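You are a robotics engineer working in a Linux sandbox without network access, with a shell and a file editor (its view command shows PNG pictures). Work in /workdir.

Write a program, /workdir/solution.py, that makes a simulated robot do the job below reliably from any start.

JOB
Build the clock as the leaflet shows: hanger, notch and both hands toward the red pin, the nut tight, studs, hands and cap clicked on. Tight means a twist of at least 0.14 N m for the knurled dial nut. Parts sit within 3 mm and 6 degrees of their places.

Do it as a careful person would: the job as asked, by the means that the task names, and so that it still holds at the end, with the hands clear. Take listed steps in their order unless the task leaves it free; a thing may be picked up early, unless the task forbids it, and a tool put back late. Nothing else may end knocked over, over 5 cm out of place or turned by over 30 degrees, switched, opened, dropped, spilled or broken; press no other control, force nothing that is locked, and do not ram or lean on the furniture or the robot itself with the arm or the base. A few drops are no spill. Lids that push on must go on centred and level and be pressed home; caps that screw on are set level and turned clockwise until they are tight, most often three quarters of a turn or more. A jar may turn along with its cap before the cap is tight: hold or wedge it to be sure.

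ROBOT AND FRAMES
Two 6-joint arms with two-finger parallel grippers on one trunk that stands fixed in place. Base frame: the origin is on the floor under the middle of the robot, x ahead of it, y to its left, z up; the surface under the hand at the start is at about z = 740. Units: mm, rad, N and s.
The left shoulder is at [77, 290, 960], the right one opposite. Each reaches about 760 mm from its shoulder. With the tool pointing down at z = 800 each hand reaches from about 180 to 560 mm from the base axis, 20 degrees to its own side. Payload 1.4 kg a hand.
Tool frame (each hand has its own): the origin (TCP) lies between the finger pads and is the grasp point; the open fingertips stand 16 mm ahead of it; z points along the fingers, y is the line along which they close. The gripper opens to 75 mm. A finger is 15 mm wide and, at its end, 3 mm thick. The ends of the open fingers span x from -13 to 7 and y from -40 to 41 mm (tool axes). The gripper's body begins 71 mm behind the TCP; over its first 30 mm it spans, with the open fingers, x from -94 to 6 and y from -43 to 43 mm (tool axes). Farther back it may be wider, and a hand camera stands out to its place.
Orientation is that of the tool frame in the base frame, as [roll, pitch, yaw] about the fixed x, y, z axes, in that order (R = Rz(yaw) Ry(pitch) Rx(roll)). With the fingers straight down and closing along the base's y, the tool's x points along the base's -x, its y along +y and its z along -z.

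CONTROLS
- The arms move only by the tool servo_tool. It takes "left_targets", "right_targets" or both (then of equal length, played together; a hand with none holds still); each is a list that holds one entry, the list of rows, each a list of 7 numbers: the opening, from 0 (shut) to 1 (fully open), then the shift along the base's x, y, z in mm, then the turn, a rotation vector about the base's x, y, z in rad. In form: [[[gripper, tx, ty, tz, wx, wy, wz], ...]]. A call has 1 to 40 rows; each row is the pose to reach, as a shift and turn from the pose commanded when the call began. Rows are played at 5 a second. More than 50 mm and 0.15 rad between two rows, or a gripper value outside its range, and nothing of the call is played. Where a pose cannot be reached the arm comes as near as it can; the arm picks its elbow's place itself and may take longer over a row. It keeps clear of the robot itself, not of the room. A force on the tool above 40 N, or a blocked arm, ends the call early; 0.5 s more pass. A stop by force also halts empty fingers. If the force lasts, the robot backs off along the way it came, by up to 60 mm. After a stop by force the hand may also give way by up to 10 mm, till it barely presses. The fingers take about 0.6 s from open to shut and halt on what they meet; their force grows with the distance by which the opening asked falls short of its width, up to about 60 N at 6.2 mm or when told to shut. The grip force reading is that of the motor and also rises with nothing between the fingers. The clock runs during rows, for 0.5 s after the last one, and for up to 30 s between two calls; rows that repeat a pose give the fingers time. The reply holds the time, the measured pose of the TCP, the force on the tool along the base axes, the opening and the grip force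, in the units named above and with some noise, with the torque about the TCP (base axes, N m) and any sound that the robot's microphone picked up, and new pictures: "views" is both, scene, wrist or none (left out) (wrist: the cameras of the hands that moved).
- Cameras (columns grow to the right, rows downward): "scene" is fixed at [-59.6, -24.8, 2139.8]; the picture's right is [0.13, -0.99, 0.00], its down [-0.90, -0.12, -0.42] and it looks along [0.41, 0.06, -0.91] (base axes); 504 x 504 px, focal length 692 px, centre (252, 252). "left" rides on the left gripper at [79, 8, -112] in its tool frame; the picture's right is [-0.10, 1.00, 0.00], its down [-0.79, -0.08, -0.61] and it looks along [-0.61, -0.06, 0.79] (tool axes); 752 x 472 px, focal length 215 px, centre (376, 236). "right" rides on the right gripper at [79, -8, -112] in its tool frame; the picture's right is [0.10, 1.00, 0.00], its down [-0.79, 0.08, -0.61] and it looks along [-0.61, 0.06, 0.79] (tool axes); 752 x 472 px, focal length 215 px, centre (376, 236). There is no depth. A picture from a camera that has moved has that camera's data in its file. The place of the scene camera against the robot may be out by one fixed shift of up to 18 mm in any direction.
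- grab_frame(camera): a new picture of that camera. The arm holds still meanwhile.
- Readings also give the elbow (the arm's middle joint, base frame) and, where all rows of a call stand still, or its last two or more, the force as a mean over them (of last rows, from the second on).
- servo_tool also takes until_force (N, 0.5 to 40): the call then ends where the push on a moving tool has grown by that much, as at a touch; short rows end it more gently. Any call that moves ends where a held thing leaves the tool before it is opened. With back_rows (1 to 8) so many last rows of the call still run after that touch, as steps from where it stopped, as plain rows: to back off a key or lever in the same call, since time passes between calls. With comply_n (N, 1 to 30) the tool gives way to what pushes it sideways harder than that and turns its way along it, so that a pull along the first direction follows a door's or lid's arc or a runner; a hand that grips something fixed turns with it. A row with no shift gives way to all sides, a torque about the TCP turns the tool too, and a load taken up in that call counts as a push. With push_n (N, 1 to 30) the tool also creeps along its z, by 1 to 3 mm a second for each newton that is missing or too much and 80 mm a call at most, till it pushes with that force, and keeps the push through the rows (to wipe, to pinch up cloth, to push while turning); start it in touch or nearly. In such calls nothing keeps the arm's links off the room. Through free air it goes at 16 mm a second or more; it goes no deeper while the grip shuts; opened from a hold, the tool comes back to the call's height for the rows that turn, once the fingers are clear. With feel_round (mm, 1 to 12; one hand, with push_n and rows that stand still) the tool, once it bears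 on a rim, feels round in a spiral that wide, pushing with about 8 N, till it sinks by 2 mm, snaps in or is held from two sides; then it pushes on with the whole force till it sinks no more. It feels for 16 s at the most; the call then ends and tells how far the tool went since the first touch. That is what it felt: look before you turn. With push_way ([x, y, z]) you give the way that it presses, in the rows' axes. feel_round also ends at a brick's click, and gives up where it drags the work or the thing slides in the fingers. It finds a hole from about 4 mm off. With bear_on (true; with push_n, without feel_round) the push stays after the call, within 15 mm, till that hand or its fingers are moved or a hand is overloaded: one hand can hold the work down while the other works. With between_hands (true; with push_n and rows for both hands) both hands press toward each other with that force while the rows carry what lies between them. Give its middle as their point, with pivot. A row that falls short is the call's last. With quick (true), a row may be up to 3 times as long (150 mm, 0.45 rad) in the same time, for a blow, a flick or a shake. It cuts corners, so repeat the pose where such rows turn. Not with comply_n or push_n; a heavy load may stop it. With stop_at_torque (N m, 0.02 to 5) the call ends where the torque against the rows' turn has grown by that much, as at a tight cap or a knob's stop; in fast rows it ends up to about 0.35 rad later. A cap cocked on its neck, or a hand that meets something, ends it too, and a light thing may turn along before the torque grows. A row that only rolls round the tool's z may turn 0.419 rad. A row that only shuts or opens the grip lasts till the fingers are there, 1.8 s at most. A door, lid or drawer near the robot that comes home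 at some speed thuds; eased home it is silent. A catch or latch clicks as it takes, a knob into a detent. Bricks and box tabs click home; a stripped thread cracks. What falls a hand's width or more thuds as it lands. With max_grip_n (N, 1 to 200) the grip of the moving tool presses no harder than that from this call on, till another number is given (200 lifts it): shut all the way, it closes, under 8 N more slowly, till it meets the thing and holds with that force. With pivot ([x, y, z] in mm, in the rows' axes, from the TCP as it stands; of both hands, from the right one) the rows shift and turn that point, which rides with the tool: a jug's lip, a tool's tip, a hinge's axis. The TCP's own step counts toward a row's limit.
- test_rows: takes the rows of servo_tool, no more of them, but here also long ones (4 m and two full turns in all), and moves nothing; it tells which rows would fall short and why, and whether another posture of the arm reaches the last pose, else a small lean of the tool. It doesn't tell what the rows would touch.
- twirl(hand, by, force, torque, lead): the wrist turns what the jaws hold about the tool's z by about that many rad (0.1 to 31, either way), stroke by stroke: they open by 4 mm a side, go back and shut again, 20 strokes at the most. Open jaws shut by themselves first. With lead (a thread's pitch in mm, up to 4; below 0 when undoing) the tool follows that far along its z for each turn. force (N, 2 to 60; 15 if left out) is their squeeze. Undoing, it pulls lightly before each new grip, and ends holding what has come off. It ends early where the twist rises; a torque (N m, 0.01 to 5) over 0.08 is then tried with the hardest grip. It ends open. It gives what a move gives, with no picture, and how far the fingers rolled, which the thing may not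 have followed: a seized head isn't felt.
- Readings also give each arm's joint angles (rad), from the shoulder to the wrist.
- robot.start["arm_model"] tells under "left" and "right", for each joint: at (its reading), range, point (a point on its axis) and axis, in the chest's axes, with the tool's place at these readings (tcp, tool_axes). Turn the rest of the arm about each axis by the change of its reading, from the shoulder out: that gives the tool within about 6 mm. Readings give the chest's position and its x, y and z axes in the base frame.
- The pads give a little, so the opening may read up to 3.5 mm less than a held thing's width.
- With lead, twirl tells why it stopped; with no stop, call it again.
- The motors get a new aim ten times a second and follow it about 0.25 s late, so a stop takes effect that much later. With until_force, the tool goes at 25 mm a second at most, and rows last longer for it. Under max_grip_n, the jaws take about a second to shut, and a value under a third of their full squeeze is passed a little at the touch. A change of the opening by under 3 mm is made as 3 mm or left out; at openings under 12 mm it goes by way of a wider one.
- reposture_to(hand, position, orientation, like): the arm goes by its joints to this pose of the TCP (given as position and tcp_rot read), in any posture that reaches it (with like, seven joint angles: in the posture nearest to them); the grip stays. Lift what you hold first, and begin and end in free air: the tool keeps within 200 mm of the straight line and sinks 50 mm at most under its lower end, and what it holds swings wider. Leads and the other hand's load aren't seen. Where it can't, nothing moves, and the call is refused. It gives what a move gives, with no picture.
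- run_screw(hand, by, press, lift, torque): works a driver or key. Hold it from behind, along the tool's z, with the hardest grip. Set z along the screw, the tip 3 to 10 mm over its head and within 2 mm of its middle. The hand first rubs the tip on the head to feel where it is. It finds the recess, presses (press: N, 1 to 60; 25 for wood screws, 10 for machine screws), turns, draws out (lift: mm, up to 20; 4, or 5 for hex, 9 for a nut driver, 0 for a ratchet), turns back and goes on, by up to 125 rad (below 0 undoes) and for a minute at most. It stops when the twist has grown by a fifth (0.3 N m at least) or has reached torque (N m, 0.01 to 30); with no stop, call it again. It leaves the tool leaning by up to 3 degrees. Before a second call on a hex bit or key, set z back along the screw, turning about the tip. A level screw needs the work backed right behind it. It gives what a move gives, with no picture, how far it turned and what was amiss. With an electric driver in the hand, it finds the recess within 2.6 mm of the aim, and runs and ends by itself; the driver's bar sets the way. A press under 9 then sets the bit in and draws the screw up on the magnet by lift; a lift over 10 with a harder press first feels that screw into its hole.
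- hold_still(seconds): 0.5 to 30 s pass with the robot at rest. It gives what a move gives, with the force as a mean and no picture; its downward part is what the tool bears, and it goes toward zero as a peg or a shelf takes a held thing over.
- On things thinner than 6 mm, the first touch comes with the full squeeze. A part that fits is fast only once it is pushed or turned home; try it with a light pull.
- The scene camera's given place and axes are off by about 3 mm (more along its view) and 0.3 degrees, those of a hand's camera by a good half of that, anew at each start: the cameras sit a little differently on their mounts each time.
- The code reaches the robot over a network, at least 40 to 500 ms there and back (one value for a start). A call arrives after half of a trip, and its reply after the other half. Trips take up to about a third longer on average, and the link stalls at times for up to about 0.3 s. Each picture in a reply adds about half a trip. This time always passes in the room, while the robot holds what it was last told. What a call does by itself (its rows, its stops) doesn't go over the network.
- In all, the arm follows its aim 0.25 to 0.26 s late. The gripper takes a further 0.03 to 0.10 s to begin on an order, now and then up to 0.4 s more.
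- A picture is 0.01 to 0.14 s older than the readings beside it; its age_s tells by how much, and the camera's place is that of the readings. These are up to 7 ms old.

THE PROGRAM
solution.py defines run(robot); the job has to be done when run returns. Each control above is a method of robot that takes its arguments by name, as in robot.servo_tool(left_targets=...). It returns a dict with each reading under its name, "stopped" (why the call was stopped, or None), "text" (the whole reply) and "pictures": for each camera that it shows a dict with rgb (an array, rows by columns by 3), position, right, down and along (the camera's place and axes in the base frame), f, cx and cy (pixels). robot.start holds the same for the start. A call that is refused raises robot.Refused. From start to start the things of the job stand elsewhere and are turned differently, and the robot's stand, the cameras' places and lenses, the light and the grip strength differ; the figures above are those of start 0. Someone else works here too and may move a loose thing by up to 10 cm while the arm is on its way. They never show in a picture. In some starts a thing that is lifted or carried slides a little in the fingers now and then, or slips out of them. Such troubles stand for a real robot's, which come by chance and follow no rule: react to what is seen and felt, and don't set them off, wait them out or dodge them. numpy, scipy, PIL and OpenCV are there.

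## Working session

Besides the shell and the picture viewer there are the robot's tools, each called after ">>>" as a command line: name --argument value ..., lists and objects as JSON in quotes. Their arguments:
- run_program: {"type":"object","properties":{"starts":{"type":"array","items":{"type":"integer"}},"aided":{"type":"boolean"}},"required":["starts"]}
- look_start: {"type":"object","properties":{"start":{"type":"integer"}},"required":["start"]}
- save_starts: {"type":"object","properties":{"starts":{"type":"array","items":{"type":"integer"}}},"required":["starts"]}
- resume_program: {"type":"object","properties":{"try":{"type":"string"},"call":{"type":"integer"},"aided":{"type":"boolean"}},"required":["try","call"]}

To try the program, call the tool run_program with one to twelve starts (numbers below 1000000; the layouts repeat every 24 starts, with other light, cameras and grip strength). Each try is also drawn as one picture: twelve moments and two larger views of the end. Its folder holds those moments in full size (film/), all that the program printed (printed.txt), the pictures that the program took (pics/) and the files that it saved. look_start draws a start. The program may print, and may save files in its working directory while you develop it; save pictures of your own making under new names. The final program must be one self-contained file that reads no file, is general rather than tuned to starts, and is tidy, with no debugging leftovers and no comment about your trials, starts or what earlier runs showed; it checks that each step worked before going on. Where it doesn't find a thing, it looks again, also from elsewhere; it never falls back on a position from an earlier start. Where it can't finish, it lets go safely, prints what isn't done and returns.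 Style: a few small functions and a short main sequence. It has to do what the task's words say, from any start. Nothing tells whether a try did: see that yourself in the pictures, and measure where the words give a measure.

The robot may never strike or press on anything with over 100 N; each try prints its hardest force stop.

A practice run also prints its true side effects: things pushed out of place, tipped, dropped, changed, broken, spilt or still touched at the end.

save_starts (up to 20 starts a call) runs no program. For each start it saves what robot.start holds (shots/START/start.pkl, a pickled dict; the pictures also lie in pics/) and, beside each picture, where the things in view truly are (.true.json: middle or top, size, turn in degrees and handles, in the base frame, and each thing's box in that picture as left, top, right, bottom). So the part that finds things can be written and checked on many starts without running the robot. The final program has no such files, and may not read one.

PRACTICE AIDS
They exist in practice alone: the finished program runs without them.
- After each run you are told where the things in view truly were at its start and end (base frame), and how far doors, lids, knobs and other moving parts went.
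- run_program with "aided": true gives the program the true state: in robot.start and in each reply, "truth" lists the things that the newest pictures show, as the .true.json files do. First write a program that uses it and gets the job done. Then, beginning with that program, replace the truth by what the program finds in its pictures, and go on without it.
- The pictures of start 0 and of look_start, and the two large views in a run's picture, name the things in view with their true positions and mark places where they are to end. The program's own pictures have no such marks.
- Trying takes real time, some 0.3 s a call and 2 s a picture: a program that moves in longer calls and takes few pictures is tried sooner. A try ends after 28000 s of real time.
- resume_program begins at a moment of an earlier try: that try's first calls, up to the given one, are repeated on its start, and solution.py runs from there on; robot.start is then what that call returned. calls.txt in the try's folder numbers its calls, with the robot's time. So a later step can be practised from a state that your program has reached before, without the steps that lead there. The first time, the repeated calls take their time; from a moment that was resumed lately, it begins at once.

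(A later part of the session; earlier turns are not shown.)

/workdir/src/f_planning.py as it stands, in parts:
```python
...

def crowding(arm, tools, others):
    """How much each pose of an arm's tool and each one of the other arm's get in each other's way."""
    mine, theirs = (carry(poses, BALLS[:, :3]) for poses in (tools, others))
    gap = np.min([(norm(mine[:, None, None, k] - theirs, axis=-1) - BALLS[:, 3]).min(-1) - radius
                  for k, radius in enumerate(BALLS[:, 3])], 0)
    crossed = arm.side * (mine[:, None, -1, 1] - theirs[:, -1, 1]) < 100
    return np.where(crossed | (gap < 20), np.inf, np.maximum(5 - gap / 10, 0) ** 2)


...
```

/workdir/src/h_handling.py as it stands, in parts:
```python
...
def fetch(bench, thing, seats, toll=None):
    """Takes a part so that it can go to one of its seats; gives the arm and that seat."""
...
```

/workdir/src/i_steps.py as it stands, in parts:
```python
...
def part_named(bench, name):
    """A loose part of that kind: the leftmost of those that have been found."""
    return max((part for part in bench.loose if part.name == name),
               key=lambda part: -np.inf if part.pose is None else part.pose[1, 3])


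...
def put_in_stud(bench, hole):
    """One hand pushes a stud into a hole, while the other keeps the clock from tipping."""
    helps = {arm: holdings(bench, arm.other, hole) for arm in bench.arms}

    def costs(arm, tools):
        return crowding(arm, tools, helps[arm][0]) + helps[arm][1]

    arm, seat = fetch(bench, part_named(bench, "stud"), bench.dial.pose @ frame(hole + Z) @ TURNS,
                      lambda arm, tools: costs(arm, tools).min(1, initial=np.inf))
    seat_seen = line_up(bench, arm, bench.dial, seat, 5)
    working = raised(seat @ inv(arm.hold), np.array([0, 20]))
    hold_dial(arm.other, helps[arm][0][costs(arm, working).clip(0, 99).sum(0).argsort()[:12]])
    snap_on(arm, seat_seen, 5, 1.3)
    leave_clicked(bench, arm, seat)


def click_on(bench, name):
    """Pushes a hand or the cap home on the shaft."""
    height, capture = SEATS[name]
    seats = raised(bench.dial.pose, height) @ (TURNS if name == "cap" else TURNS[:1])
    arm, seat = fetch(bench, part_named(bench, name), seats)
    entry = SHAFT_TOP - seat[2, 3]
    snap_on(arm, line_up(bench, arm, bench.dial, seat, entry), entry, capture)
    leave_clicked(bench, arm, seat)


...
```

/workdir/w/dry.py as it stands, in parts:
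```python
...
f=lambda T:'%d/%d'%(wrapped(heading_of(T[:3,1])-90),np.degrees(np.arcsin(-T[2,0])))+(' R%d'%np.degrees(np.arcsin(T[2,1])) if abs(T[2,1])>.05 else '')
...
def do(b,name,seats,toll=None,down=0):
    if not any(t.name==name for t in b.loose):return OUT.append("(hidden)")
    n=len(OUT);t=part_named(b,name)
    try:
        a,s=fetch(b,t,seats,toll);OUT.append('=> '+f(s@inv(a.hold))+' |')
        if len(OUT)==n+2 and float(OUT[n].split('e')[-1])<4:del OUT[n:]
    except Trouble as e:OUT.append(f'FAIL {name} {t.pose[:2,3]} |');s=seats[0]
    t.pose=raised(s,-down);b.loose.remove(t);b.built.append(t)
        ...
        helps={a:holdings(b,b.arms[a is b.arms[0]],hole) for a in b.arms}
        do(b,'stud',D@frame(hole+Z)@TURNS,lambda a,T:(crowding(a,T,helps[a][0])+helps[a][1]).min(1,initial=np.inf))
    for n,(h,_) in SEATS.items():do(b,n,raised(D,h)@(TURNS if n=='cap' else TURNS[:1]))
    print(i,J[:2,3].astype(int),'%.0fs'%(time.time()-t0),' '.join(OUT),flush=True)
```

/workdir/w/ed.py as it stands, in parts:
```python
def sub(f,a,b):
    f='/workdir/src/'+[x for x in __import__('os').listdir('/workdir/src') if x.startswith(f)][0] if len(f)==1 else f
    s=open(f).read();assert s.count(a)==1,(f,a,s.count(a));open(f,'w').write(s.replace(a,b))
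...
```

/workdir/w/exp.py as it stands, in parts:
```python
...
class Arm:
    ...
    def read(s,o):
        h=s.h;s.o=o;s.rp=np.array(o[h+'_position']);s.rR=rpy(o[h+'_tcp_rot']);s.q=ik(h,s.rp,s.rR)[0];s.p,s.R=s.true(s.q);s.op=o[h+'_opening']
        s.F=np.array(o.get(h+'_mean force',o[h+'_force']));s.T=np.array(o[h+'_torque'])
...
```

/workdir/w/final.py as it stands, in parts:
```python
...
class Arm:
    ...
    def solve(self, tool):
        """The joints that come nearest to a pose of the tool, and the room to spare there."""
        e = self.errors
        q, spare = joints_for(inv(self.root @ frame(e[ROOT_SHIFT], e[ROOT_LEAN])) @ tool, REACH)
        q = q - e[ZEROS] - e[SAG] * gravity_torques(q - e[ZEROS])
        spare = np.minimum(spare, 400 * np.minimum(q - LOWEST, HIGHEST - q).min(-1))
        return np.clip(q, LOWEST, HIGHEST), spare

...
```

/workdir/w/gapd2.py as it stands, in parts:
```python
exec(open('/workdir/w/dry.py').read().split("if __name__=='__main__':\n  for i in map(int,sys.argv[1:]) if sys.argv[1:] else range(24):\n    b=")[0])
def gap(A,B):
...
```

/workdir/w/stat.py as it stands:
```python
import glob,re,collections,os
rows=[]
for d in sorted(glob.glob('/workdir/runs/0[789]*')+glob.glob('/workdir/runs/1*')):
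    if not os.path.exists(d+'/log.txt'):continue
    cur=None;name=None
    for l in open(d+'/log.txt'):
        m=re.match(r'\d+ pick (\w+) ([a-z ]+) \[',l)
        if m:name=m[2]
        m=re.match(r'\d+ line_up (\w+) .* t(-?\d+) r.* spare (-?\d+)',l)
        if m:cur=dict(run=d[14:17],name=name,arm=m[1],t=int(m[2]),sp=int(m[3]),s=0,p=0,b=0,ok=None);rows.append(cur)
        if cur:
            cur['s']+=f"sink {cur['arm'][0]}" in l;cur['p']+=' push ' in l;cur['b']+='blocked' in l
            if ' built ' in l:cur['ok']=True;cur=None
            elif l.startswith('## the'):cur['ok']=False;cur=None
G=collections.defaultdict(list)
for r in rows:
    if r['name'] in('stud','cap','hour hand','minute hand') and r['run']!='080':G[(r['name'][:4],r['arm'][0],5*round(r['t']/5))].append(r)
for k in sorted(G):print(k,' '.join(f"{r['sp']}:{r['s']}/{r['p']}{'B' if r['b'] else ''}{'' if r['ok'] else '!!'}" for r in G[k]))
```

```bash
cd /workdir; cat src/b_arm.py src/g_bench.py
```

```text
# ------------------------------------------------------------------ the arms

# What is off in an arm, as (usual value, spread): its root's shift and lean, its joints' zeros
# and their sag per N m, and its camera's shift and turn on the hand.
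ROOT_SHIFT, ROOT_LEAN, ZEROS, SAG, CAMERA_SHIFT, CAMERA_TURN = (
    slice(0, 3), slice(3, 6), slice(6, 12), slice(12, 18), slice(18, 21), slice(21, 24))
USUAL, SPREAD = np.array(
    [(0, 10), (0, 8), (0, 6), (0, .008), (0, .018), (0, .001)]
    + [(0, .008), (0, .008), (0, .012), (0, .04), (0, .04), (0, .04)]
    + [(0, 1e-4), (.0005, .0005), (.003, .0015), (.009, .007), (.028, .014), (0, 1e-4)]
    + [(0, .4)] * 3 + [(0, .003)] * 3).T
CLEAR = 860                             # a height above everything on the table but the leaflet
HAND = np.r_[box((-94, 6), (-44, 44), (-64,)), box((0,), (-40, 40), (16,)), box((95,), (0,), (-112, -96))]


def pose_read(reply, name):
    turn = Rotation.from_euler("xyz", reply[name + "_tcp_rot"]).as_rotvec()
    return frame(reply[name + "_position"], turn)


def camera_read(picture):
    axes = np.transpose([picture[key] for key in ("right", "down", "along")])
    return frame(picture["position"], Rotation.from_matrix(axes).as_rotvec())


class Arm:
    """One arm with its calibration. Its poses are true ones, its joints as the motors read.
    It is steered by the pose of what it holds, or is about to take: hold, in the tool's frame."""

    def __init__(self, robot, name):
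        self.robot, self.name, self.other = robot, name, None
        self.side = 1 if name == "left" else -1
        self.root = frame((60, 300 * self.side, 960))
        self.errors, self.table_tone = USUAL.copy(), None
        self.mount = inv(pose_read(robot.start, name)) @ camera_read(robot.start["pictures"][name])
        self.q = self.joints_read(robot.start)
        self.slack = self.lead = self.droop = np.zeros(6)
        self.note(robot.start)
        self.aim, self.aim_known, self.gap = self.q, False, min(self.opening, 75)
        self.hold, self.load, self.parked, self.heard = np.eye(4), None, False, ""

    def joints_read(self, reply):
        return joints_for(inv(self.root) @ pose_read(reply, self.name))[0]

    def note(self, reply):
        q = self.joints_read(reply)
        self.slack = np.clip(self.slack + q - self.q, -PLAY, PLAY)
        self.q, self.reply = q, reply
        self.opening, self.twist = reply[self.name + "_opening"], reply[self.name + "_torque"][2]

    def true_pose(self, q, errors=None):
        e = self.errors if errors is None else errors
        tool = chain(q + e[ZEROS] + e[SAG] * gravity_torques(q))[1]
        return self.root @ frame(e[ROOT_SHIFT], e[ROOT_LEAN]) @ tool

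    def eye(self, errors=None):
        e = self.errors if errors is None else errors
        return frame(e[CAMERA_SHIFT], e[CAMERA_TURN]) @ self.mount

    @property
    def tool(self):
        return self.true_pose(self.q - self.slack)

    @property
    def held(self):
        return self.tool @ self.hold

    def solve(self, tool):
        """The joints that come nearest to a pose of the tool, and the room to spare there."""
        e = self.errors
        q, spare = joints_for(inv(self.root @ frame(e[ROOT_SHIFT], e[ROOT_LEAN])) @ tool, REACH)
        q = q - e[ZEROS] - e[SAG] * gravity_torques(q - e[ZEROS])
        spare = np.minimum(spare, 400 * np.minimum(q - LOWEST, HIGHEST - q).min(-1))
        return np.clip(q, LOWEST, HIGHEST), spare

    def posture(self, pose):
        return self.solve(pose @ inv(self.hold))[0]

    def rows(self, path):
        poses, start = chain(np.array(path))[1], chain(self.aim)[1]
        moves = np.c_[place(poses) - place(start), turn_of(poses @ inv(start))].tolist()
        return {self.name + "_targets": [[[self.gap / 75, *move] for move in moves]]}

    def can_follow(self, path):
        return "every row is in reach" in self.robot.test_rows(**self.rows(path))["text"]

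    def play(self, path, **options):
        """Runs through aims for the joints, a row each. A stop makes both arms lose their aims."""
        self.parked = False
        for first in range(0, len(path), 40):
            part = path[first:first + 40]
            self.note(self.robot.servo_tool(**self.rows(part), **options))
            self.heard += str(self.reply.get("heard", ""))
            self.aim = part[-1]
            if self.reply["stopped"] or "out of reach" in self.reply["text"]:
                for arm in (self, self.other) if self.reply["stopped"] else (self,):
                    arm.note(self.reply)
                    arm.aim, arm.aim_known = arm.q, False
                raise Trouble(f"the {self.name} arm stopped: {self.reply['stopped'] or 'out of reach'}")

    def glide(self, *aims, step=30, rest=2, **options):
        """Moves by the joints through aims, at about step mm a row."""
        path, last = [], self.aim
        for aim in aims:
            poses = chain(np.linspace(last, aim, 9))[1]
            length = norm(np.diff(place(poses), axis=0), axis=1).sum()
            angle = norm(turn_of(poses[1:] @ inv(poses[:-1])), axis=1).sum()
            bend = abs(aim - last)[2]
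            count = int(max(length / step, angle / min(.14, step / 100), bend / min(.06, step / 150))) + 1
            path += list(np.linspace(last, aim, count + 1)[1:])
            last = aim
        self.play(path + [last] * rest, **options)

    def move(self, *postures, **options):
        """Moves through postures, aiming ahead by what friction and load hold back."""
        aims, last = [], self.aim - self.lead - self.droop
        for posture in postures:
            self.lead = np.clip(self.lead + 3 * (posture - last), -FRICTION - PLAY, FRICTION + PLAY)
            aims.append(posture + self.lead + self.droop)
            last = posture
        self.glide(*aims, **options)

    def column(self, tool):
        """Postures straight up from a pose of the tool to where nothing is in the way."""
        return self.solve(raised(tool, np.linspace(0, max(CLEAR + 25 - tool[2, 3], 0), 6)))[0]

    def rise(self):
        """Goes straight up into free air; there an aim that was lost by a stop is set anew."""
        if self.tool[2, 3] < CLEAR + 15:
            self.move(*self.column(self.tool)[1:], step=15, rest=0 if self.aim_known else 2)
        if not self.aim_known:
            pose = self.root @ chain(np.clip(self.q, LOWEST, HIGHEST))[1]
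            with suppress(self.robot.Refused):
                self.note(self.robot.reposture_to(
                    hand=self.name, position=place(pose).tolist(),
                    orientation=Rotation.from_matrix(pose[:3, :3]).as_euler("xyz").tolist()))
                self.aim, self.aim_known = joints_for(inv(self.root) @ pose)[0], True

    def route(self, tool):
        """Postures that lead from free air across and down to a pose of the tool."""
        down = self.column(tool)[::-1] if tool[2, 3] < CLEAR + 15 else self.solve(tool[None])[0]
        across = np.linspace(self.aim, down[0], 7)[1:-1]
        points = HAND if self.load is None else np.r_[HAND, self.load.corners(self.hold)]
        lowest = carry(self.true_pose(across), points)[..., 2].min(1)
        across[:, 1] -= np.maximum(CLEAR - 15 - lowest, 0) / 400
        return np.r_[across, down]

    def travel(self, pose):
        self.rise()
        self.move(*self.route(pose @ inv(self.hold)), rest=3)

    def trim(self, joints=1):
        """From now on, aims ahead by what these joints are now short of their posture."""
        self.droop = (self.aim - self.lead - self.q + self.slack) * joints

    def sink(self, pose, height, give=5, nudges=np.zeros((1, 6)), via=()):
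        """Comes down to a height over a pose, and on till it is there or held up; gives the
        height that is left. At the first stop the joints go through the nudges."""
        while True:
            self.move(*via, *self.posture(raised(pose, height)) + nudges, step=3)
            left = self.held[2, 3] - pose[2, 3]
            is_felt = self.reply[self.name + "_force"][2] > 2
            if left < .7 or left - height > give + 4 * (not is_felt):
                return left
            height, nudges, via = height - np.clip(.75 * left, 1, 6), nudges[-1:], ()

    def pressing(self, force):
        """The aim that presses straight down from here, through the joints' springiness."""
        return self.q - jacobian(self.q, place(self.hold)) @ Z * force / 1000 / STIFFNESS

    def press(self, force):
        self.glide(self.pressing(force), step=15)

    def push(self, force):
        """Presses for a moment, and eases off again."""
        way = np.linspace(self.q, self.pressing(force), 8)
        self.play([*way, *[way[-1]] * 3, *way[::-1], way[0]])

    def set_gap(self, gap, force=200):
        self.gap = gap
        self.play([self.aim] * 3, max_grip_n=force)


# ------------------------------------------------------------------- the bench

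PARTS = ("movement", "minute hand", "hour hand", "rubber washer", "nut", "brass washer", "cap",
         "stud", "stud", "stud", "stud")
CUP_TOP = TABLE + 52

# Poses to look from: bearing, distance from the arm's root, height, heading off the bearing, tilt
# and roll. They are given for the left arm and mirrored for the right one.
PARK = (50, 300, 970, 0, 0, 0)
LOOKS = ((45, 330, 960, 0, 5, 0), (35, 300, 890, 10, -10, -20), (30, 450, 920, -10, 20, 30),
         (20, 320, 940, -25, 30, -10), (0, 485, 900, 15, 13, -15), (-5, 540, 890, -10, 42, 50),
         (-10, 400, 875, 50, 30, -5), (-10, 300, 875, 0, -12, -50), (-20, 460, 965, 0, 22, 10),
         (-30, 455, 880, 75, 5, 15), (-35, 520, 875, -70, 30, 15), (-38, 520, 875, 0, 18, -15),
         (-45, 400, 875, 25, 40, -45), (-55, 340, 890, 15, 0, 55), (-58, 440, 960, -15, 15, 0))


def outlook(arm, look):
    bearing, distance, height, heading, tilt, roll = look
    spot = place(arm.root @ about(Z, arm.side * bearing) @ frame(distance * X))
    return frame((*spot[:2], height)) @ attitude(arm.side * (bearing + heading), tilt, arm.side * roll)


def withdraw(arm):
    if not arm.parked:
        arm.rise()
        arm.hold = np.eye(4)
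        arm.travel(outlook(arm, PARK))
        arm.rise()
        arm.parked = True


class Bench:
    """The arms and what they know of the things before them."""

    def __init__(self, robot):
        self.robot, self.arms = robot, [Arm(robot, "left"), Arm(robot, "right")]
        self.arms[1].other, self.arms[0].other = self.arms
        self.jig, self.dial, self.cup, self.rack, self.rail = (
            Thing(name) for name in ("jig", "dial", "cup", "rack", "rail"))
        self.loose, self.built = [Thing(name) for name in PARTS], []
        self.table, self.leaflet = np.ones(MAP_SIZE, bool), np.zeros(MAP_SIZE, bool)

    def things(self, *but):
        every = [self.jig, self.dial, self.cup, self.rack, self.rail] + self.loose + self.built
        return [thing for thing in every if thing.pose is not None and thing not in but]

    def note_built(self, part):
        self.loose.remove(part)
        self.built.append(part)

    def tops(self, things):
        return np.maximum(relief(things + [TRUNK]), np.float32(np.where(self.leaflet, 2000, TABLE - 4)))

    def park(self, arm):
        """Takes an arm out of the way; the other one goes first if it blocks that way."""
        try:
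            withdraw(arm)
        except Trouble:
            withdraw(arm.other)
            withdraw(arm)

    def picture(self, arm):
        return View(arm, self.robot.grab_frame(camera=arm.name)["pictures"][arm.name])

    def look(self, arm):
        return self.picture(arm).blank_gripper()

    def reach(self, arm, pose, gap, hold=np.eye(4)):
        """Brings an empty hand to a pose, with the other arm out of its way."""
        self.park(arm.other)
        arm.rise()
        arm.hold, arm.gap = hold, gap
        arm.travel(pose)

    def picture_from(self, arm, tool, gap):
        self.reach(arm, tool, gap)
        return self.picture(arm)

    def survey(self):
        """Looks the table over with both hands, calibrates the arms and finds the things."""
        views = []
        for arm in self.arms:
            View(arm, self.robot.start["pictures"][arm.name])
            own = [self.picture_from(arm, outlook(arm, look), 30 if k % 5 == 2 else 75)
                   for k, look in enumerate(LOOKS)]
            calibrate_mount(arm, own)
            views += [view.blank_gripper() for view in own]
        calibrate_roughly(self.arms, views)
        for _ in range(2):
            for thing in self.things():
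                thing.pose = None
            self.table = table_map(views)
            for thing in (self.jig, self.dial):
                if not self.find(thing, views, .35):
                    self.search(thing, (450, 0))
            self.leaflet = leaflet_map(views, self.jig)
            self.cup.pose = raised(self.dial.pose, TABLE - CUP_TOP)
            for thing in [self.rack, self.rail] + self.loose:
                self.find(thing, views, .35)
            calibrate_finely(self.arms, views, self.things())

    def floors(self, thing):
        """The level tops on which a thing may lie: their heights, and the cells where it can't."""
        others = [other for other in self.things(thing, self.dial)
                  if (thing.name, other.name) not in (("stud", "nut"), ("dial", "cup"))]
        yield CUP_TOP if thing is self.dial else TABLE, ~self.table | self.leaflet | footprint(others)
        if thing.has_fallen:
            tops = relief(self.things(thing))
            for top, cells in zip(*np.unique(tops[tops > 0], return_counts=True)):
                if cells > 500:
                    yield float(top), tops != top

    def find(self, thing, views, least):
        """Looks for a thing all over the views; tells whether it was found."""
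        size, results = np.ptp(thing.pieces[0][1][:, 1]), [(least, None)]
        for k, (floor, taken) in enumerate(self.floors(thing)):
            for spot in likely_spots(thing, views, taken, floor):
                match, pose = locate(thing, views, spot, stances(thing), max(3, size / 14))
                if match > least and not taken[cell_at(carry(pose, thing.pieces[0][1]).mean(0))]:
                    results.append((match - .1 * (k > 0), pose))
                    if match > SURE:
                        break
        thing.pose = max(results, key=lambda result: result[0])[1]
        return thing.pose is not None

    def looks_round(self, spot):
        """Three views of a spot from different sides."""
        arm = min(self.arms, key=lambda arm: norm(place(arm.root) - spot))
        bearing = heading_of(spot - place(arm.root))
        for side, tilt in ((-45, 35), (0, 5), (45, 35)):
            tools = aimed(spot, attitude(bearing + side, TILTS[4:16]), (55, 0, 145))
            ease = np.minimum(arm.solve(tools)[1], 15) - abs(TILTS[4:16] - tilt) / 10
            with suppress(Trouble):
                yield self.picture_from(arm, tools[ease.argmax()], 60).blank_gripper()

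    def search(self, thing, spot):
        """Looks for a thing from one place after another, beginning near a spot. How a stud lies
        shows only in several views."""
        tour = [(arm, outlook(arm, look)) for arm in self.arms for look in LOOKS]
        tour.sort(key=lambda stop: norm(place(stop[1] @ frame(60 * Z))[:2] - spot[:2]))
        thing.pose, views = None, []
        for count, (arm, tool) in enumerate(tour):
            least = max(.6 - .03 * count, .35)
            views.append(self.picture_from(arm, tool, 60).blank_gripper())
            if self.find(thing, views, least) and thing.name == "stud":
                views += self.looks_round(place(thing.pose))
                self.find(thing, views, least)
            if thing.pose is not None:
                return
        raise Trouble(f"the {thing.name} can't be found")

    def seen_close(self, thing, view):
        """A thing's pose as a close view has it, which goes best with that posture of the arm;
        None if the view doesn't show it where it was."""
        near = [other for other in self.things(thing)
                if norm(other.corners() - place(thing.pose), axis=1).min() < 90]
        view.allow_for_glare(thing, near)
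        stance = frame(-place(thing.pose)) @ thing.pose
        match, pose = locate(thing, [view], place(thing.pose), [stance[None]], 4)
        if match > .45 and thing.distance_to(pose) < 10:
            return view.least_change(thing.pose, pose, 5)
```

```bash
cd /workdir; python3 w/stat.py; cat w/ed.py; (python3 w/dry.py 19 7 23 > /tmp/dry_a.txt &  python3 w/dry.py 6 2 11 > /tmp/dry_b.txt; wait); cat /tmp/dry_a.txt /tmp/dry_b.txt
```

```text
('cap', 'l', 25) 46:1/1
('cap', 'l', 30) 83:1/1 24:3/2 107:5/1 37:2/1
('cap', 'l', 35) 71:3/1 37:2/1
('cap', 'r', 35) 47:1/1
('cap', 'r', 40) 94:3/1
('cap', 'r', 55) 18:24/0B!! 17:6/0B
('hour', 'l', 25) 81:2/1 103:1/1 92:2/1
('hour', 'l', 30) 57:1/1 87:2/1 93:3/1 15:24/10!! 58:1/1 76:2/1
('hour', 'r', 30) 50:1/1
('hour', 'r', 35) 51:1/1
('minu', 'l', 15) 15:5/1
('minu', 'l', 20) 78:6/1
('minu', 'l', 25) 73:3/1 91:1/1 75:2/1
('minu', 'l', 30) 85:6/1 55:2/1 57:1/1 56:1/1
('minu', 'r', 30) 43:1/1
('stud', 'l', 25) 114:1/1 95:1/1 114:1/1 122:2/1 112:6/1
('stud', 'l', 30) 78:1/1!! 77:24/0!! 56:12/1 76:2/1 49:2/2!! 49:4/1 54:1/1 96:1/1 96:1/1
('stud', 'l', 35) 140:1/1 85:2/1 36:1/1
('stud', 'l', 40) 45:2/1 40:1/1 59:5/2!! 57:6/1
('stud', 'l', 45) 186:1/1 116:1/1
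('stud', 'l', 50) 158:1/1 159:1/1 215:2/2!!
('stud', 'r', 30) 73:1/1 69:1/1 88:2/1
('stud', 'r', 35) 88:3/1 42:2/1
('stud', 'r', 40) 234:0/0B!! 234:0/0B!! 233:0/0B!! 126:2/1 41:1/1 52:2/1 41:1/1 149:1/1 149:1/1 54:1/1 42:1/1 39:1/1 48:2/1 49:5/1 42:2/1 40:4/1
('stud', 'r', 45) 145:1/1 42:1/1 38:3/1 28:2/1 22:2/1B!! 22:3/1
('stud', 'r', 50) 50:3/2 45:2/1
('stud', 'r', 55) 95:24/7!! 95:3/1 96:6/1
def sub(f,a,b):
    f='/workdir/src/'+[x for x in __import__('os').listdir('/workdir/src') if x.startswith(f)][0] if len(f)==1 else f
    s=open(f).read();assert s.count(a)==1,(f,a,s.count(a));open(f,'w').write(s.replace(a,b))
def fn(f,name,new):
    """replace a top-level def (or method if new is indented)"""
    import re
    f='/workdir/src/'+[x for x in __import__('os').listdir('/workdir/src') if x.startswith(f)][0]
    s=open(f).read();ind=re.match(r' *',new).group() if new else ''
    m=re.search(r'^%sdef %s\(.*?(?=^\n*%s\S|\Z)'%(ind,name,' {0,%d}'%len(ind)),s,re.S|re.M);assert m,name
    open(f,'w').write(s[:m.start()]+new+s[m.end():])
19 [570 150] 27s || l:minu[500 252] -11/39 e1.0 -> [370  70] L0 29/39; l:minu[370  70] -110/29 e0.7 => 20/29 |
7 [559 149] 36s l:cap[710 158] -40/49 e5.2 -> [426 -40] L0 -40/49; l:stud[520  53] -40/24 e0.3 -> [322  50] L0 -40/25; || l:hour[442 488] 38/24 e0.1 -> [370  70] L0 39/24; l:hour[370  70] -100/29 e0.6 => 20/29 |
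23 [522 147] 32s r:stud[578  73] 70/49 e3.4 -> [376 -64] L0 50/49; || l:stud[684 122] -50/50 e5.8 => -39/49 |
6 [520 100] 24s ||
2 [518   1] 31s || l:hour[512 275] -12/40 e0.5 -> [298   0] L0 -100/40; r:hour[298   0] 100/29 e0.4 => 10/29 | l:minu[666 148] -2/40 e1.1 -> [370  70] L0 30/40; l:minu[370  70] -100/29 e0.6 => 0/29 |
11 [569   3] 38s || r:stud[ 768 -239] 46/48 R-25 e2.6 -> [426  42] L0 66/48 R-25; r:stud[426  42] 50/29 e0.2 => 30/29 | l:hour[462 127] 23/24 e0.4 -> [336 -62] L0 -90/25; r:hour[336 -62] 90/34 e0.5 => 20/34 |
```

```bash
cd /workdir; cp -r src /tmp/src_c11; python3 - <<'E'
exec(open('w/ed.py').read())
sub('f','''def crowding(arm''','''def strain(arm, tools):
    """How badly each pose of the tool suits a firm push straight down."""
    tilt = np.degrees(np.arcsin(-tools[:, 2, 0]))
    return (np.maximum(tilt - 37, 0) / 7) ** 2 + np.maximum(30 - arm.solve(tools)[1], 0) / 5


def crowding(arm''')
sub('i','lambda arm, tools: costs(arm, tools).min(1, initial=np.inf))','lambda arm, tools: strain(arm, tools) + costs(arm, tools).min(1, initial=np.inf))')
sub('i','arm, seat = fetch(bench, part_named(bench, name), seats)','arm, seat = fetch(bench, part_named(bench, name), seats, strain)')
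sub('/workdir/w/dry.py','lambda a,T:(crowding','lambda a,T:strain(a,T)+(crowding')
sub('/workdir/w/dry.py',"else TURNS[:1]))","else TURNS[:1]),strain)")
sub('/workdir/w/dry.py',"OUT.append('=> '+f(s@inv(a.hold))+' |')","OUT.append('=> '+f(s@inv(a.hold))+' s%d |'%a.solve(s@inv(a.hold))[1])")
sub('/workdir/w/dry.py',"split('e')[-1])<4:","split('e')[-1])<4 and not (toll and strain(a,(s@inv(a.hold))[None])[0]>1):")
E
(python3 w/dry.py 19 7 23 1 4 9 10 > /tmp/dry_a.txt &  python3 w/dry.py 6 2 11 14 16 17 > /tmp/dry_b.txt; wait); cat /tmp/dry_a.txt /tmp/dry_b.txt; grep -n "pick\|line_up" runs/094*/log.txt | tail -20
```

```text
19 [570 150] 37s || r:stud[ 482 -152] 22/45 e0.7 => 39/45 s38 | r:stud[ 396 -202] 14/45 e0.9 => 40/45 s32 | l:minu[500 252] -11/39 e1.0 -> [370  70] L0 29/39; l:minu[370  70] -110/29 e0.7 => 20/29 s51 | r:cap[ 739 -190] 7/55 e2.3 -> [370  70] L0 59/55; l:cap[370  70] -40/30 e0.1 => -20/30 s66 |
7 [559 149] 34s l:cap[710 158] -40/49 e5.2 -> [426 -40] L0 -40/49; l:stud[520  53] -40/24 e0.3 -> [322  50] L0 -40/25; || r:stud[ 629 -206] -20/45 e1.0 => 40/44 s40 | r:stud[ 589 -246] 10/45 e0.8 => 40/44 s36 | l:hour[442 488] 38/24 e0.1 -> [370  70] L0 39/24; l:hour[370  70] -100/29 e0.6 => 20/29 s58 |
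23 [522 147] 35s r:stud[578  73] 70/49 e3.4 -> [376 -64] L0 50/49; || l:stud[684 122] -50/50 e5.8 => -39/49 s195 |
1 [570 100] 31s ||
4 [520 100] 34s l:stud[656 144] -10/34 e1.2 -> [368   0] L0 -50/34; ||
9 [570   0] 32s r:cap[ 594 -138] -30/34 e2.3 -> [354   2] L0 49/34; || l:stud[350 -98] -58/45 e0.8 => -30/45 s21 | l:hour[537 427] 39/25 e0.3 -> [324  64] L0 -90/25; r:hour[324  64] 90/34 e0.4 => 20/34 s32 | l:minu[530 214] 28/25 e0.3 -> [324  64] L0 -90/25; r:minu[324  64] 90/34 e0.4 => 20/34 s31 |
10 [520 100] 28s || (hidden)
6 [520 100] 39s || l:stud[706 150] -23/55 e3.4 -> [370   0] L0 -60/55; l:stud[370   0] -40/25 e0.1 => -10/25 s102 |
2 [518   1] 33s || l:stud[ 491 -198] -50/45 e1.9 => -39/45 s150 | r:stud[ 739 -241] 10/50 e4.4 => 60/50 s58 | l:hour[512 275] -12/40 e0.5 -> [298   0] L0 -100/40; r:hour[298   0] 100/29 e0.4 => 10/29 s44 | l:minu[666 148] -2/40 e1.1 -> [370  70] L0 30/40; l:minu[370  70] -100/29 e0.6 => 0/29 s37 |
11 [569   3] 37s || r:stud[ 449 -110] 30/45 e0.7 => 30/45 s20 | r:stud[ 768 -239] 46/48 R-25 e2.6 -> [426  42] L0 66/48 R-25; r:stud[426  42] 50/29 e0.2 => 30/29 s43 | l:hour[462 127] 23/24 e0.4 -> [336 -62] L0 -90/25; r:hour[336 -62] 90/34 e0.5 => 20/34 s31 |
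14 [520  50] 34s || (hidden) l:hour[483 528] 71/25 e0.4 -> [300   0] L0 -90/24; r:hour[300   0] 100/34 e0.5 => 20/34 s42 |
16 [520  50] 37s || r:stud[ 667 -101] 22/45 e1.2 -> [370  70] L0 60/44; l:stud[370  70] -40/25 e0.1 => -10/24 s85 |
17 [520 100] 35s l:cap[668 118] 0/40 e1.6 -> [400 -24] L0 -40/40; ||
190:412 pick right stud [ 396.1 -203.   740. ] lean 0 [ 389.  -204.3  765.2] h10 t45 r0
196:430   picked, opening 12.20 tool off [0.5 1.4 0.4]
197:430 line_up right [564.6  79.4 815.6] h40 t45 r-0 spare 22
212:464 pick right stud [ 400.3 -200.9  740. ] lean 0 [ 393.5 -203.4  765.2] h20 t45 r0
216:470   picked, opening 12.20 tool off [5.9 2.  2.3]
217:470 line_up right [564.   78.9 815.7] h40 t45 r0 spare 22
229:486 pick left hour hand [480.1 440.8 740. ] lean 0 [476.1 440.1 760.5] h9 t30 r0
233:493   picked, opening 12.60 tool off [0.8 1.7 0.3]
234:493 line_up left [565.6 150.5 828.6] h-10 t30 r-0 spare 76
242:505 pick left minute hand [499.1 251.8 740. ] lean 0 [494.  252.8 760.1] h-11 t35 r0
246:512   picked, opening 11.90 tool off [ 2.6 -1.3  0.4]
250:518 pick left minute hand [367.3  68.4 740. ] lean 0 [368.7  72.2 760.5] h-110 t30 r0
255:527   picked, opening 11.90 tool off [-1.4  0.2 -0.7]
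256:527 line_up left [565.9 148.5 835.7] h20 t30 r-0 spare 56
263:537 pick right cap [ 739.6 -190.7  740. ] lean 0 [ 730.6 -192.3  757.9] h10 t55 r0
270:550   picked, opening 11.90 tool off [-0.3  0.9 -2.8]
271:550 line_up right [562.4 143.8 839.6] h40 t55 r-0 spare 18
305:598 pick right cap [ 742.3 -191.1  740. ] lean 0 [ 733.6 -194.3  757.9] h20 t55 r-0
309:607   picked, opening 11.50 tool off [ 1.4 -0.8 -2. ]
310:607 line_up right [564.2 145.3 840.8] h40 t56 r-0 spare 17
```

```bash
cd /workdir; cat src/a_geometry.py src/c_things.py
```

```text
"""Builds the poured-clock kit on its jig with two soft-jointed arms.

The hand cameras survey the table, which finds the parts and calibrates both
arms against them. Each part is then fetched (by way of a free spot if it lies
awkwardly), felt onto its seat and checked. Lengths are in mm, poses are 4x4
matrices in the table's frame, and angles are degrees except for the joints.
"""
import itertools
from contextlib import suppress

import cv2
import numpy as np
from numpy.linalg import inv, norm
from scipy.cluster.hierarchy import fcluster, linkage
from scipy.spatial import ConvexHull
from scipy.spatial.distance import pdist
from scipy.spatial.transform import Rotation

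X, Y, Z = np.eye(3)
TABLE = 740.0


class Trouble(Exception):
    """A step didn't work."""


# ---------------------------------------------------------------- geometry

def frame(shift=(0, 0, 0), turn=(0, 0, 0)):
    """Poses from shifts and rotation vectors; leading axes broadcast."""
    shift, turn = np.broadcast_arrays(np.asarray(shift, float), np.asarray(turn, float))
    pose = np.zeros(shift.shape[:-1] + (4, 4))
    rotation = Rotation.from_rotvec(turn.reshape(-1, 3).copy()).as_matrix()
    pose[..., :3, :3] = rotation.reshape(shift.shape + (3,))
    pose[..., :3, 3] = shift
    pose[..., 3, 3] = 1
    return pose


def about(axis, degrees):
    return frame(turn=np.multiply.outer(np.radians(degrees), axis))


def place(pose):
    return pose[..., :3, 3]


def turn_of(pose):
    return Rotation.from_matrix(pose[..., :3, :3]).as_rotvec()


def carry(pose, points):
    return points @ np.swapaxes(pose[..., :3, :3], -1, -2) + place(pose)[..., None, :]


def raised(pose, height):
    return frame(np.multiply.outer(height, Z)) @ pose


def heading_of(vector):
    return np.degrees(np.arctan2(vector[..., 1], vector[..., 0]))


def yaw_of(pose):
    return heading_of(pose[..., :3, 0])


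def lean_of(pose):
    return np.degrees(np.arccos(np.clip(pose[..., 2, 2], -1, 1)))


def wrapped(degrees):
    return (degrees + 180) % 360 - 180


def attitude(heading, tilt, roll=0):
    """The tool pointing down, then tilted forward toward a heading."""
    return about(Z, heading) @ about(Y, 180 - np.asarray(tilt)) @ about(Z, roll)


def aimed(spot, turn, point):
    """The tool's pose with that attitude which puts its own point on a spot."""
    return frame(spot) @ turn @ frame(-np.asarray(point, float))


def disc(diameter, low, high, x=0, y=0):
    angle = np.linspace(0, 2 * np.pi, 16 if diameter < 40 else 64, endpoint=False)
    rim = np.c_[np.cos(angle), np.sin(angle)] * diameter / 2 + (x, y)
    return np.array([(*point, z) for z in (low, high) for point in rim])


def box(*spans):
    return np.array(list(itertools.product(*spans)), float)


# -------------------------------------------------------------- kinematics

AXES = np.array([Z, Y, Y, Y, Z, X])
LINKS = frame([(20, 0, 0), (0, 0, 264), (245, 0, 60), (74, 0, 0), (0, 0, 0), (166.3, 0, -44)])
FLANGE = about(Y, 90)
LOWEST = np.array([-1.9, -1.4, -1.4, -1.48, -1.45, -2.0])
HIGHEST = np.array([1.9, 1.95, 1.3, 1.48, 1.45, 2.0])
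WEIGHTS = ((1, (0, 0, 132), 11.8), (2, (122, 0, 60), 8.8), (3, (50, 0, 20), 4.4),
           (4, (30, 0, 0), 3.9), (5, (60, 0, 0), 5.9))    # link, centre, N
REACH = 508                             # nearer to full stretch, friction reads as a great force
STIFFNESS = np.array([80, 80, 80, 10, 10, 10.0])          # N m / rad
FRICTION = np.array([3, 7, 5, 4, 3, 3]) / 1000            # rad by which a joint trails
PLAY = np.array([2.1, 0, 0, 0, 1.0, 0]) / 1000            # rad by which a link trails its motor


def chain(q):
    """The six joints' frames and the tool's pose, from the arm's root."""
    turns, pose, joints = frame(turn=q[..., None] * AXES), np.eye(4), []
    for j in range(6):
        joints.append(pose @ turns[..., j, :, :])
        pose = joints[-1] @ LINKS[j]
    return joints, pose @ FLANGE


def joints_for(pose, reach=516):
    """Inverse of chain, with the wrist kept within reach of the shoulder; also gives the room to
    spare, below 0 if the pose is too far off or brings the wrist too near to the trunk."""
    flange = pose @ inv(FLANGE)
    wrist = place(flange @ inv(LINKS[5]))
    swing = np.arctan2(wrist[..., 1], wrist[..., 0])
    m = about(Z, -np.degrees(swing)) @ flange
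    pitch = np.arctan2(-m[..., 2, 0], m[..., 0, 0])
    out = np.hypot(wrist[..., 0], wrist[..., 1]) - 20 - 74 * np.cos(pitch)
    up = wrist[..., 2] + 74 * np.sin(pitch)
    upper, fore, span = 264, np.hypot(245, 60), np.hypot(out, up)
    bend = np.arccos((span.clip(20, reach) ** 2 - upper ** 2 - fore ** 2) / (2 * upper * fore))
    shoulder = np.arctan2(out, up) - np.arctan2(fore * np.sin(bend), upper + fore * np.cos(bend))
    elbow = bend - np.arctan2(245, 60)
    q = np.stack([swing, shoulder, elbow, pitch - shoulder - elbow,
                  np.arcsin(np.clip(m[..., 1, 0], -1, 1)),
                  np.arctan2(-m[..., 1, 2], m[..., 1, 1])], -1)
    from_trunk = np.hypot(np.maximum((out + 20) * np.cos(swing) - 90, 0), np.maximum(up + 60, 0))
    return q, np.minimum(reach - span, 2 * (from_trunk - 66))


def jacobian(q, point=(0, 0, 0)):
    """How far a point of the tool moves for each joint's turn: (..., 6, 3), mm / rad."""
    joints, tool = chain(q)
    spot = place(tool @ frame(point))
    return np.stack([np.cross(joint[..., :3, :3] @ axis, spot - place(joint))
                     for joint, axis in zip(joints, AXES)], -2)


def gravity_torques(q):
    joints, _ = chain(q)
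    torques = np.zeros(q.shape)
    for link, centre, weight in WEIGHTS:
        spot = place(joints[link] @ frame(centre))
        for j in range(1, link + 1):
            lever = np.cross(joints[j][..., :3, :3] @ AXES[j], spot - place(joints[j]))
            torques[..., j] -= weight * lever[..., 2] / 1000
    return torques


# ------------------------------------------------------------------ the things

def rounded(corners, cut):
    inward = np.sign(corners.mean(0) - corners) * cut
    return np.concatenate([corners + inward * (1 - axis) for axis in (X, Y, Z)])


def blade(*widths):
    return np.array([(x, side * width / 2, z) for x, width in widths
                     for side in (1, -1) for z in (0, 1.5)])


# Convex pieces with their colours. The origin is under a thing's axis; x points to the red pin.
STUD_HOLES = 66.2 * np.array([Y, X, -X, -Y])
SHAPES = {
    "jig": [("wood", rounded(box((-60, 100), (-60, 60), (0, 30)), .8)),
            ("red", disc(7.5, 30, 57.2, 88.7))]
    + [("wood", disc(14, 30, 48.7, x, y)) for x in (-48.2, 48.2) for y in (-48.2, 48.2)],
    "dial": [("teal", disc(180, 0, 6)), ("red", box((78, 82), (-7, 7), (6, 6.1))),
             ("white", disc(20.5, 6, 6.1))] + [("white", disc(18.4, 6, 6.1, *h[:2])) for h in STUD_HOLES],
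    "movement": [("black", rounded(box((-28, 28), (-28, 28), (0, 16)), 2)),
                 ("white", np.r_[box((15.5,), (-10, 10), (16, 16.6)), disc(20, 16, 16.6, 40.4)]),
                 ("brass", disc(8, 16, 36)), (None, disc(5, 36, 58.5))],
    "rubber washer": [("red", disc(24, 0, 2.8))],
    "brass washer": [("brass", disc(21.8, 0, 1.6))],
    "nut": [("brass", disc(21, .6, 8.4))],
    "stud": [("grey", disc(13.8, 5, 14)), ("grey", disc(5, 0, 5))],
    "hour hand": [("black", disc(13.8, 0, 7.8)), ("black", blade((7, 5.5), (29, 10.5), (45, .5)))],
    "minute hand": [("orange", disc(13.8, 0, 8)), ("orange", blade((7, 5.5), (44, 7.5), (71, .5)))],
    "cap": [("brass", np.r_[disc(13, 0, 8.4), disc(7, 11, 11)])],
    "rack": [("wood", box((-14, 14), (-95, 95), (0, 14)))],
    "rail": [("wood", box((-3.8, 3.8), (-49.5, 49.5), (0, 12.3)))],
    "cup": [(None, disc(92, 0, 52))],
    "mark": [],
}
ROUND = ("rubber washer", "brass washer", "nut", "stud", "cap")


class Thing:
    def __init__(self, name, pose=None, pieces=None):
        self.name, self.pose, self.pieces = name, pose, pieces or SHAPES[name]
        self.has_fallen, self.take_higher, self.tried = False, 0, []

    @property
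    def is_round(self):
        return self.name in ROUND and abs(self.pose[2, 2]) > .99

    @property
    def floor(self):
        """The height of the top that it lies on."""
        lowest = self.corners()[:, 2].min()
        return lowest if lowest > TABLE + 12 else TABLE

    def distance_to(self, pose):
        return norm(self.corners(pose) - self.corners(), axis=1).max()

    def corners(self, pose=None):
        points = np.concatenate([corners for _, corners in self.pieces])
        return carry(self.pose if pose is None else pose, points)


# A finger's sections as (z, least x, most x, thickness).
FINGER = ((16.3, -4, 3.5, 2.4), (14.9, -5.5, 5.7, 2.6), (-3, -20.3, 6, 5.6), (-10, -29, 6.5, 8),
          (-30, -50, 6.5, 21), (-52, -94, 6.5, 27), (-68, -94, 6.5, 27))


def fingers(gap, sections):
    one = np.concatenate([box((low, high), (0, thick), (z,)) for z, low, high, thick in sections])
    return [("black", (one + gap / 2 * Y) * (1, side, 1)) for side in (1, -1)]


def gripper(gap):
    body = [("black", box((-94, 5), (-44, 44), (-88, -64))), ("black", disc(62, -200, -88, -44))]
    return body + [piece for pair in zip(FINGER, FINGER[1:]) for piece in fingers(gap, pair)]
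```

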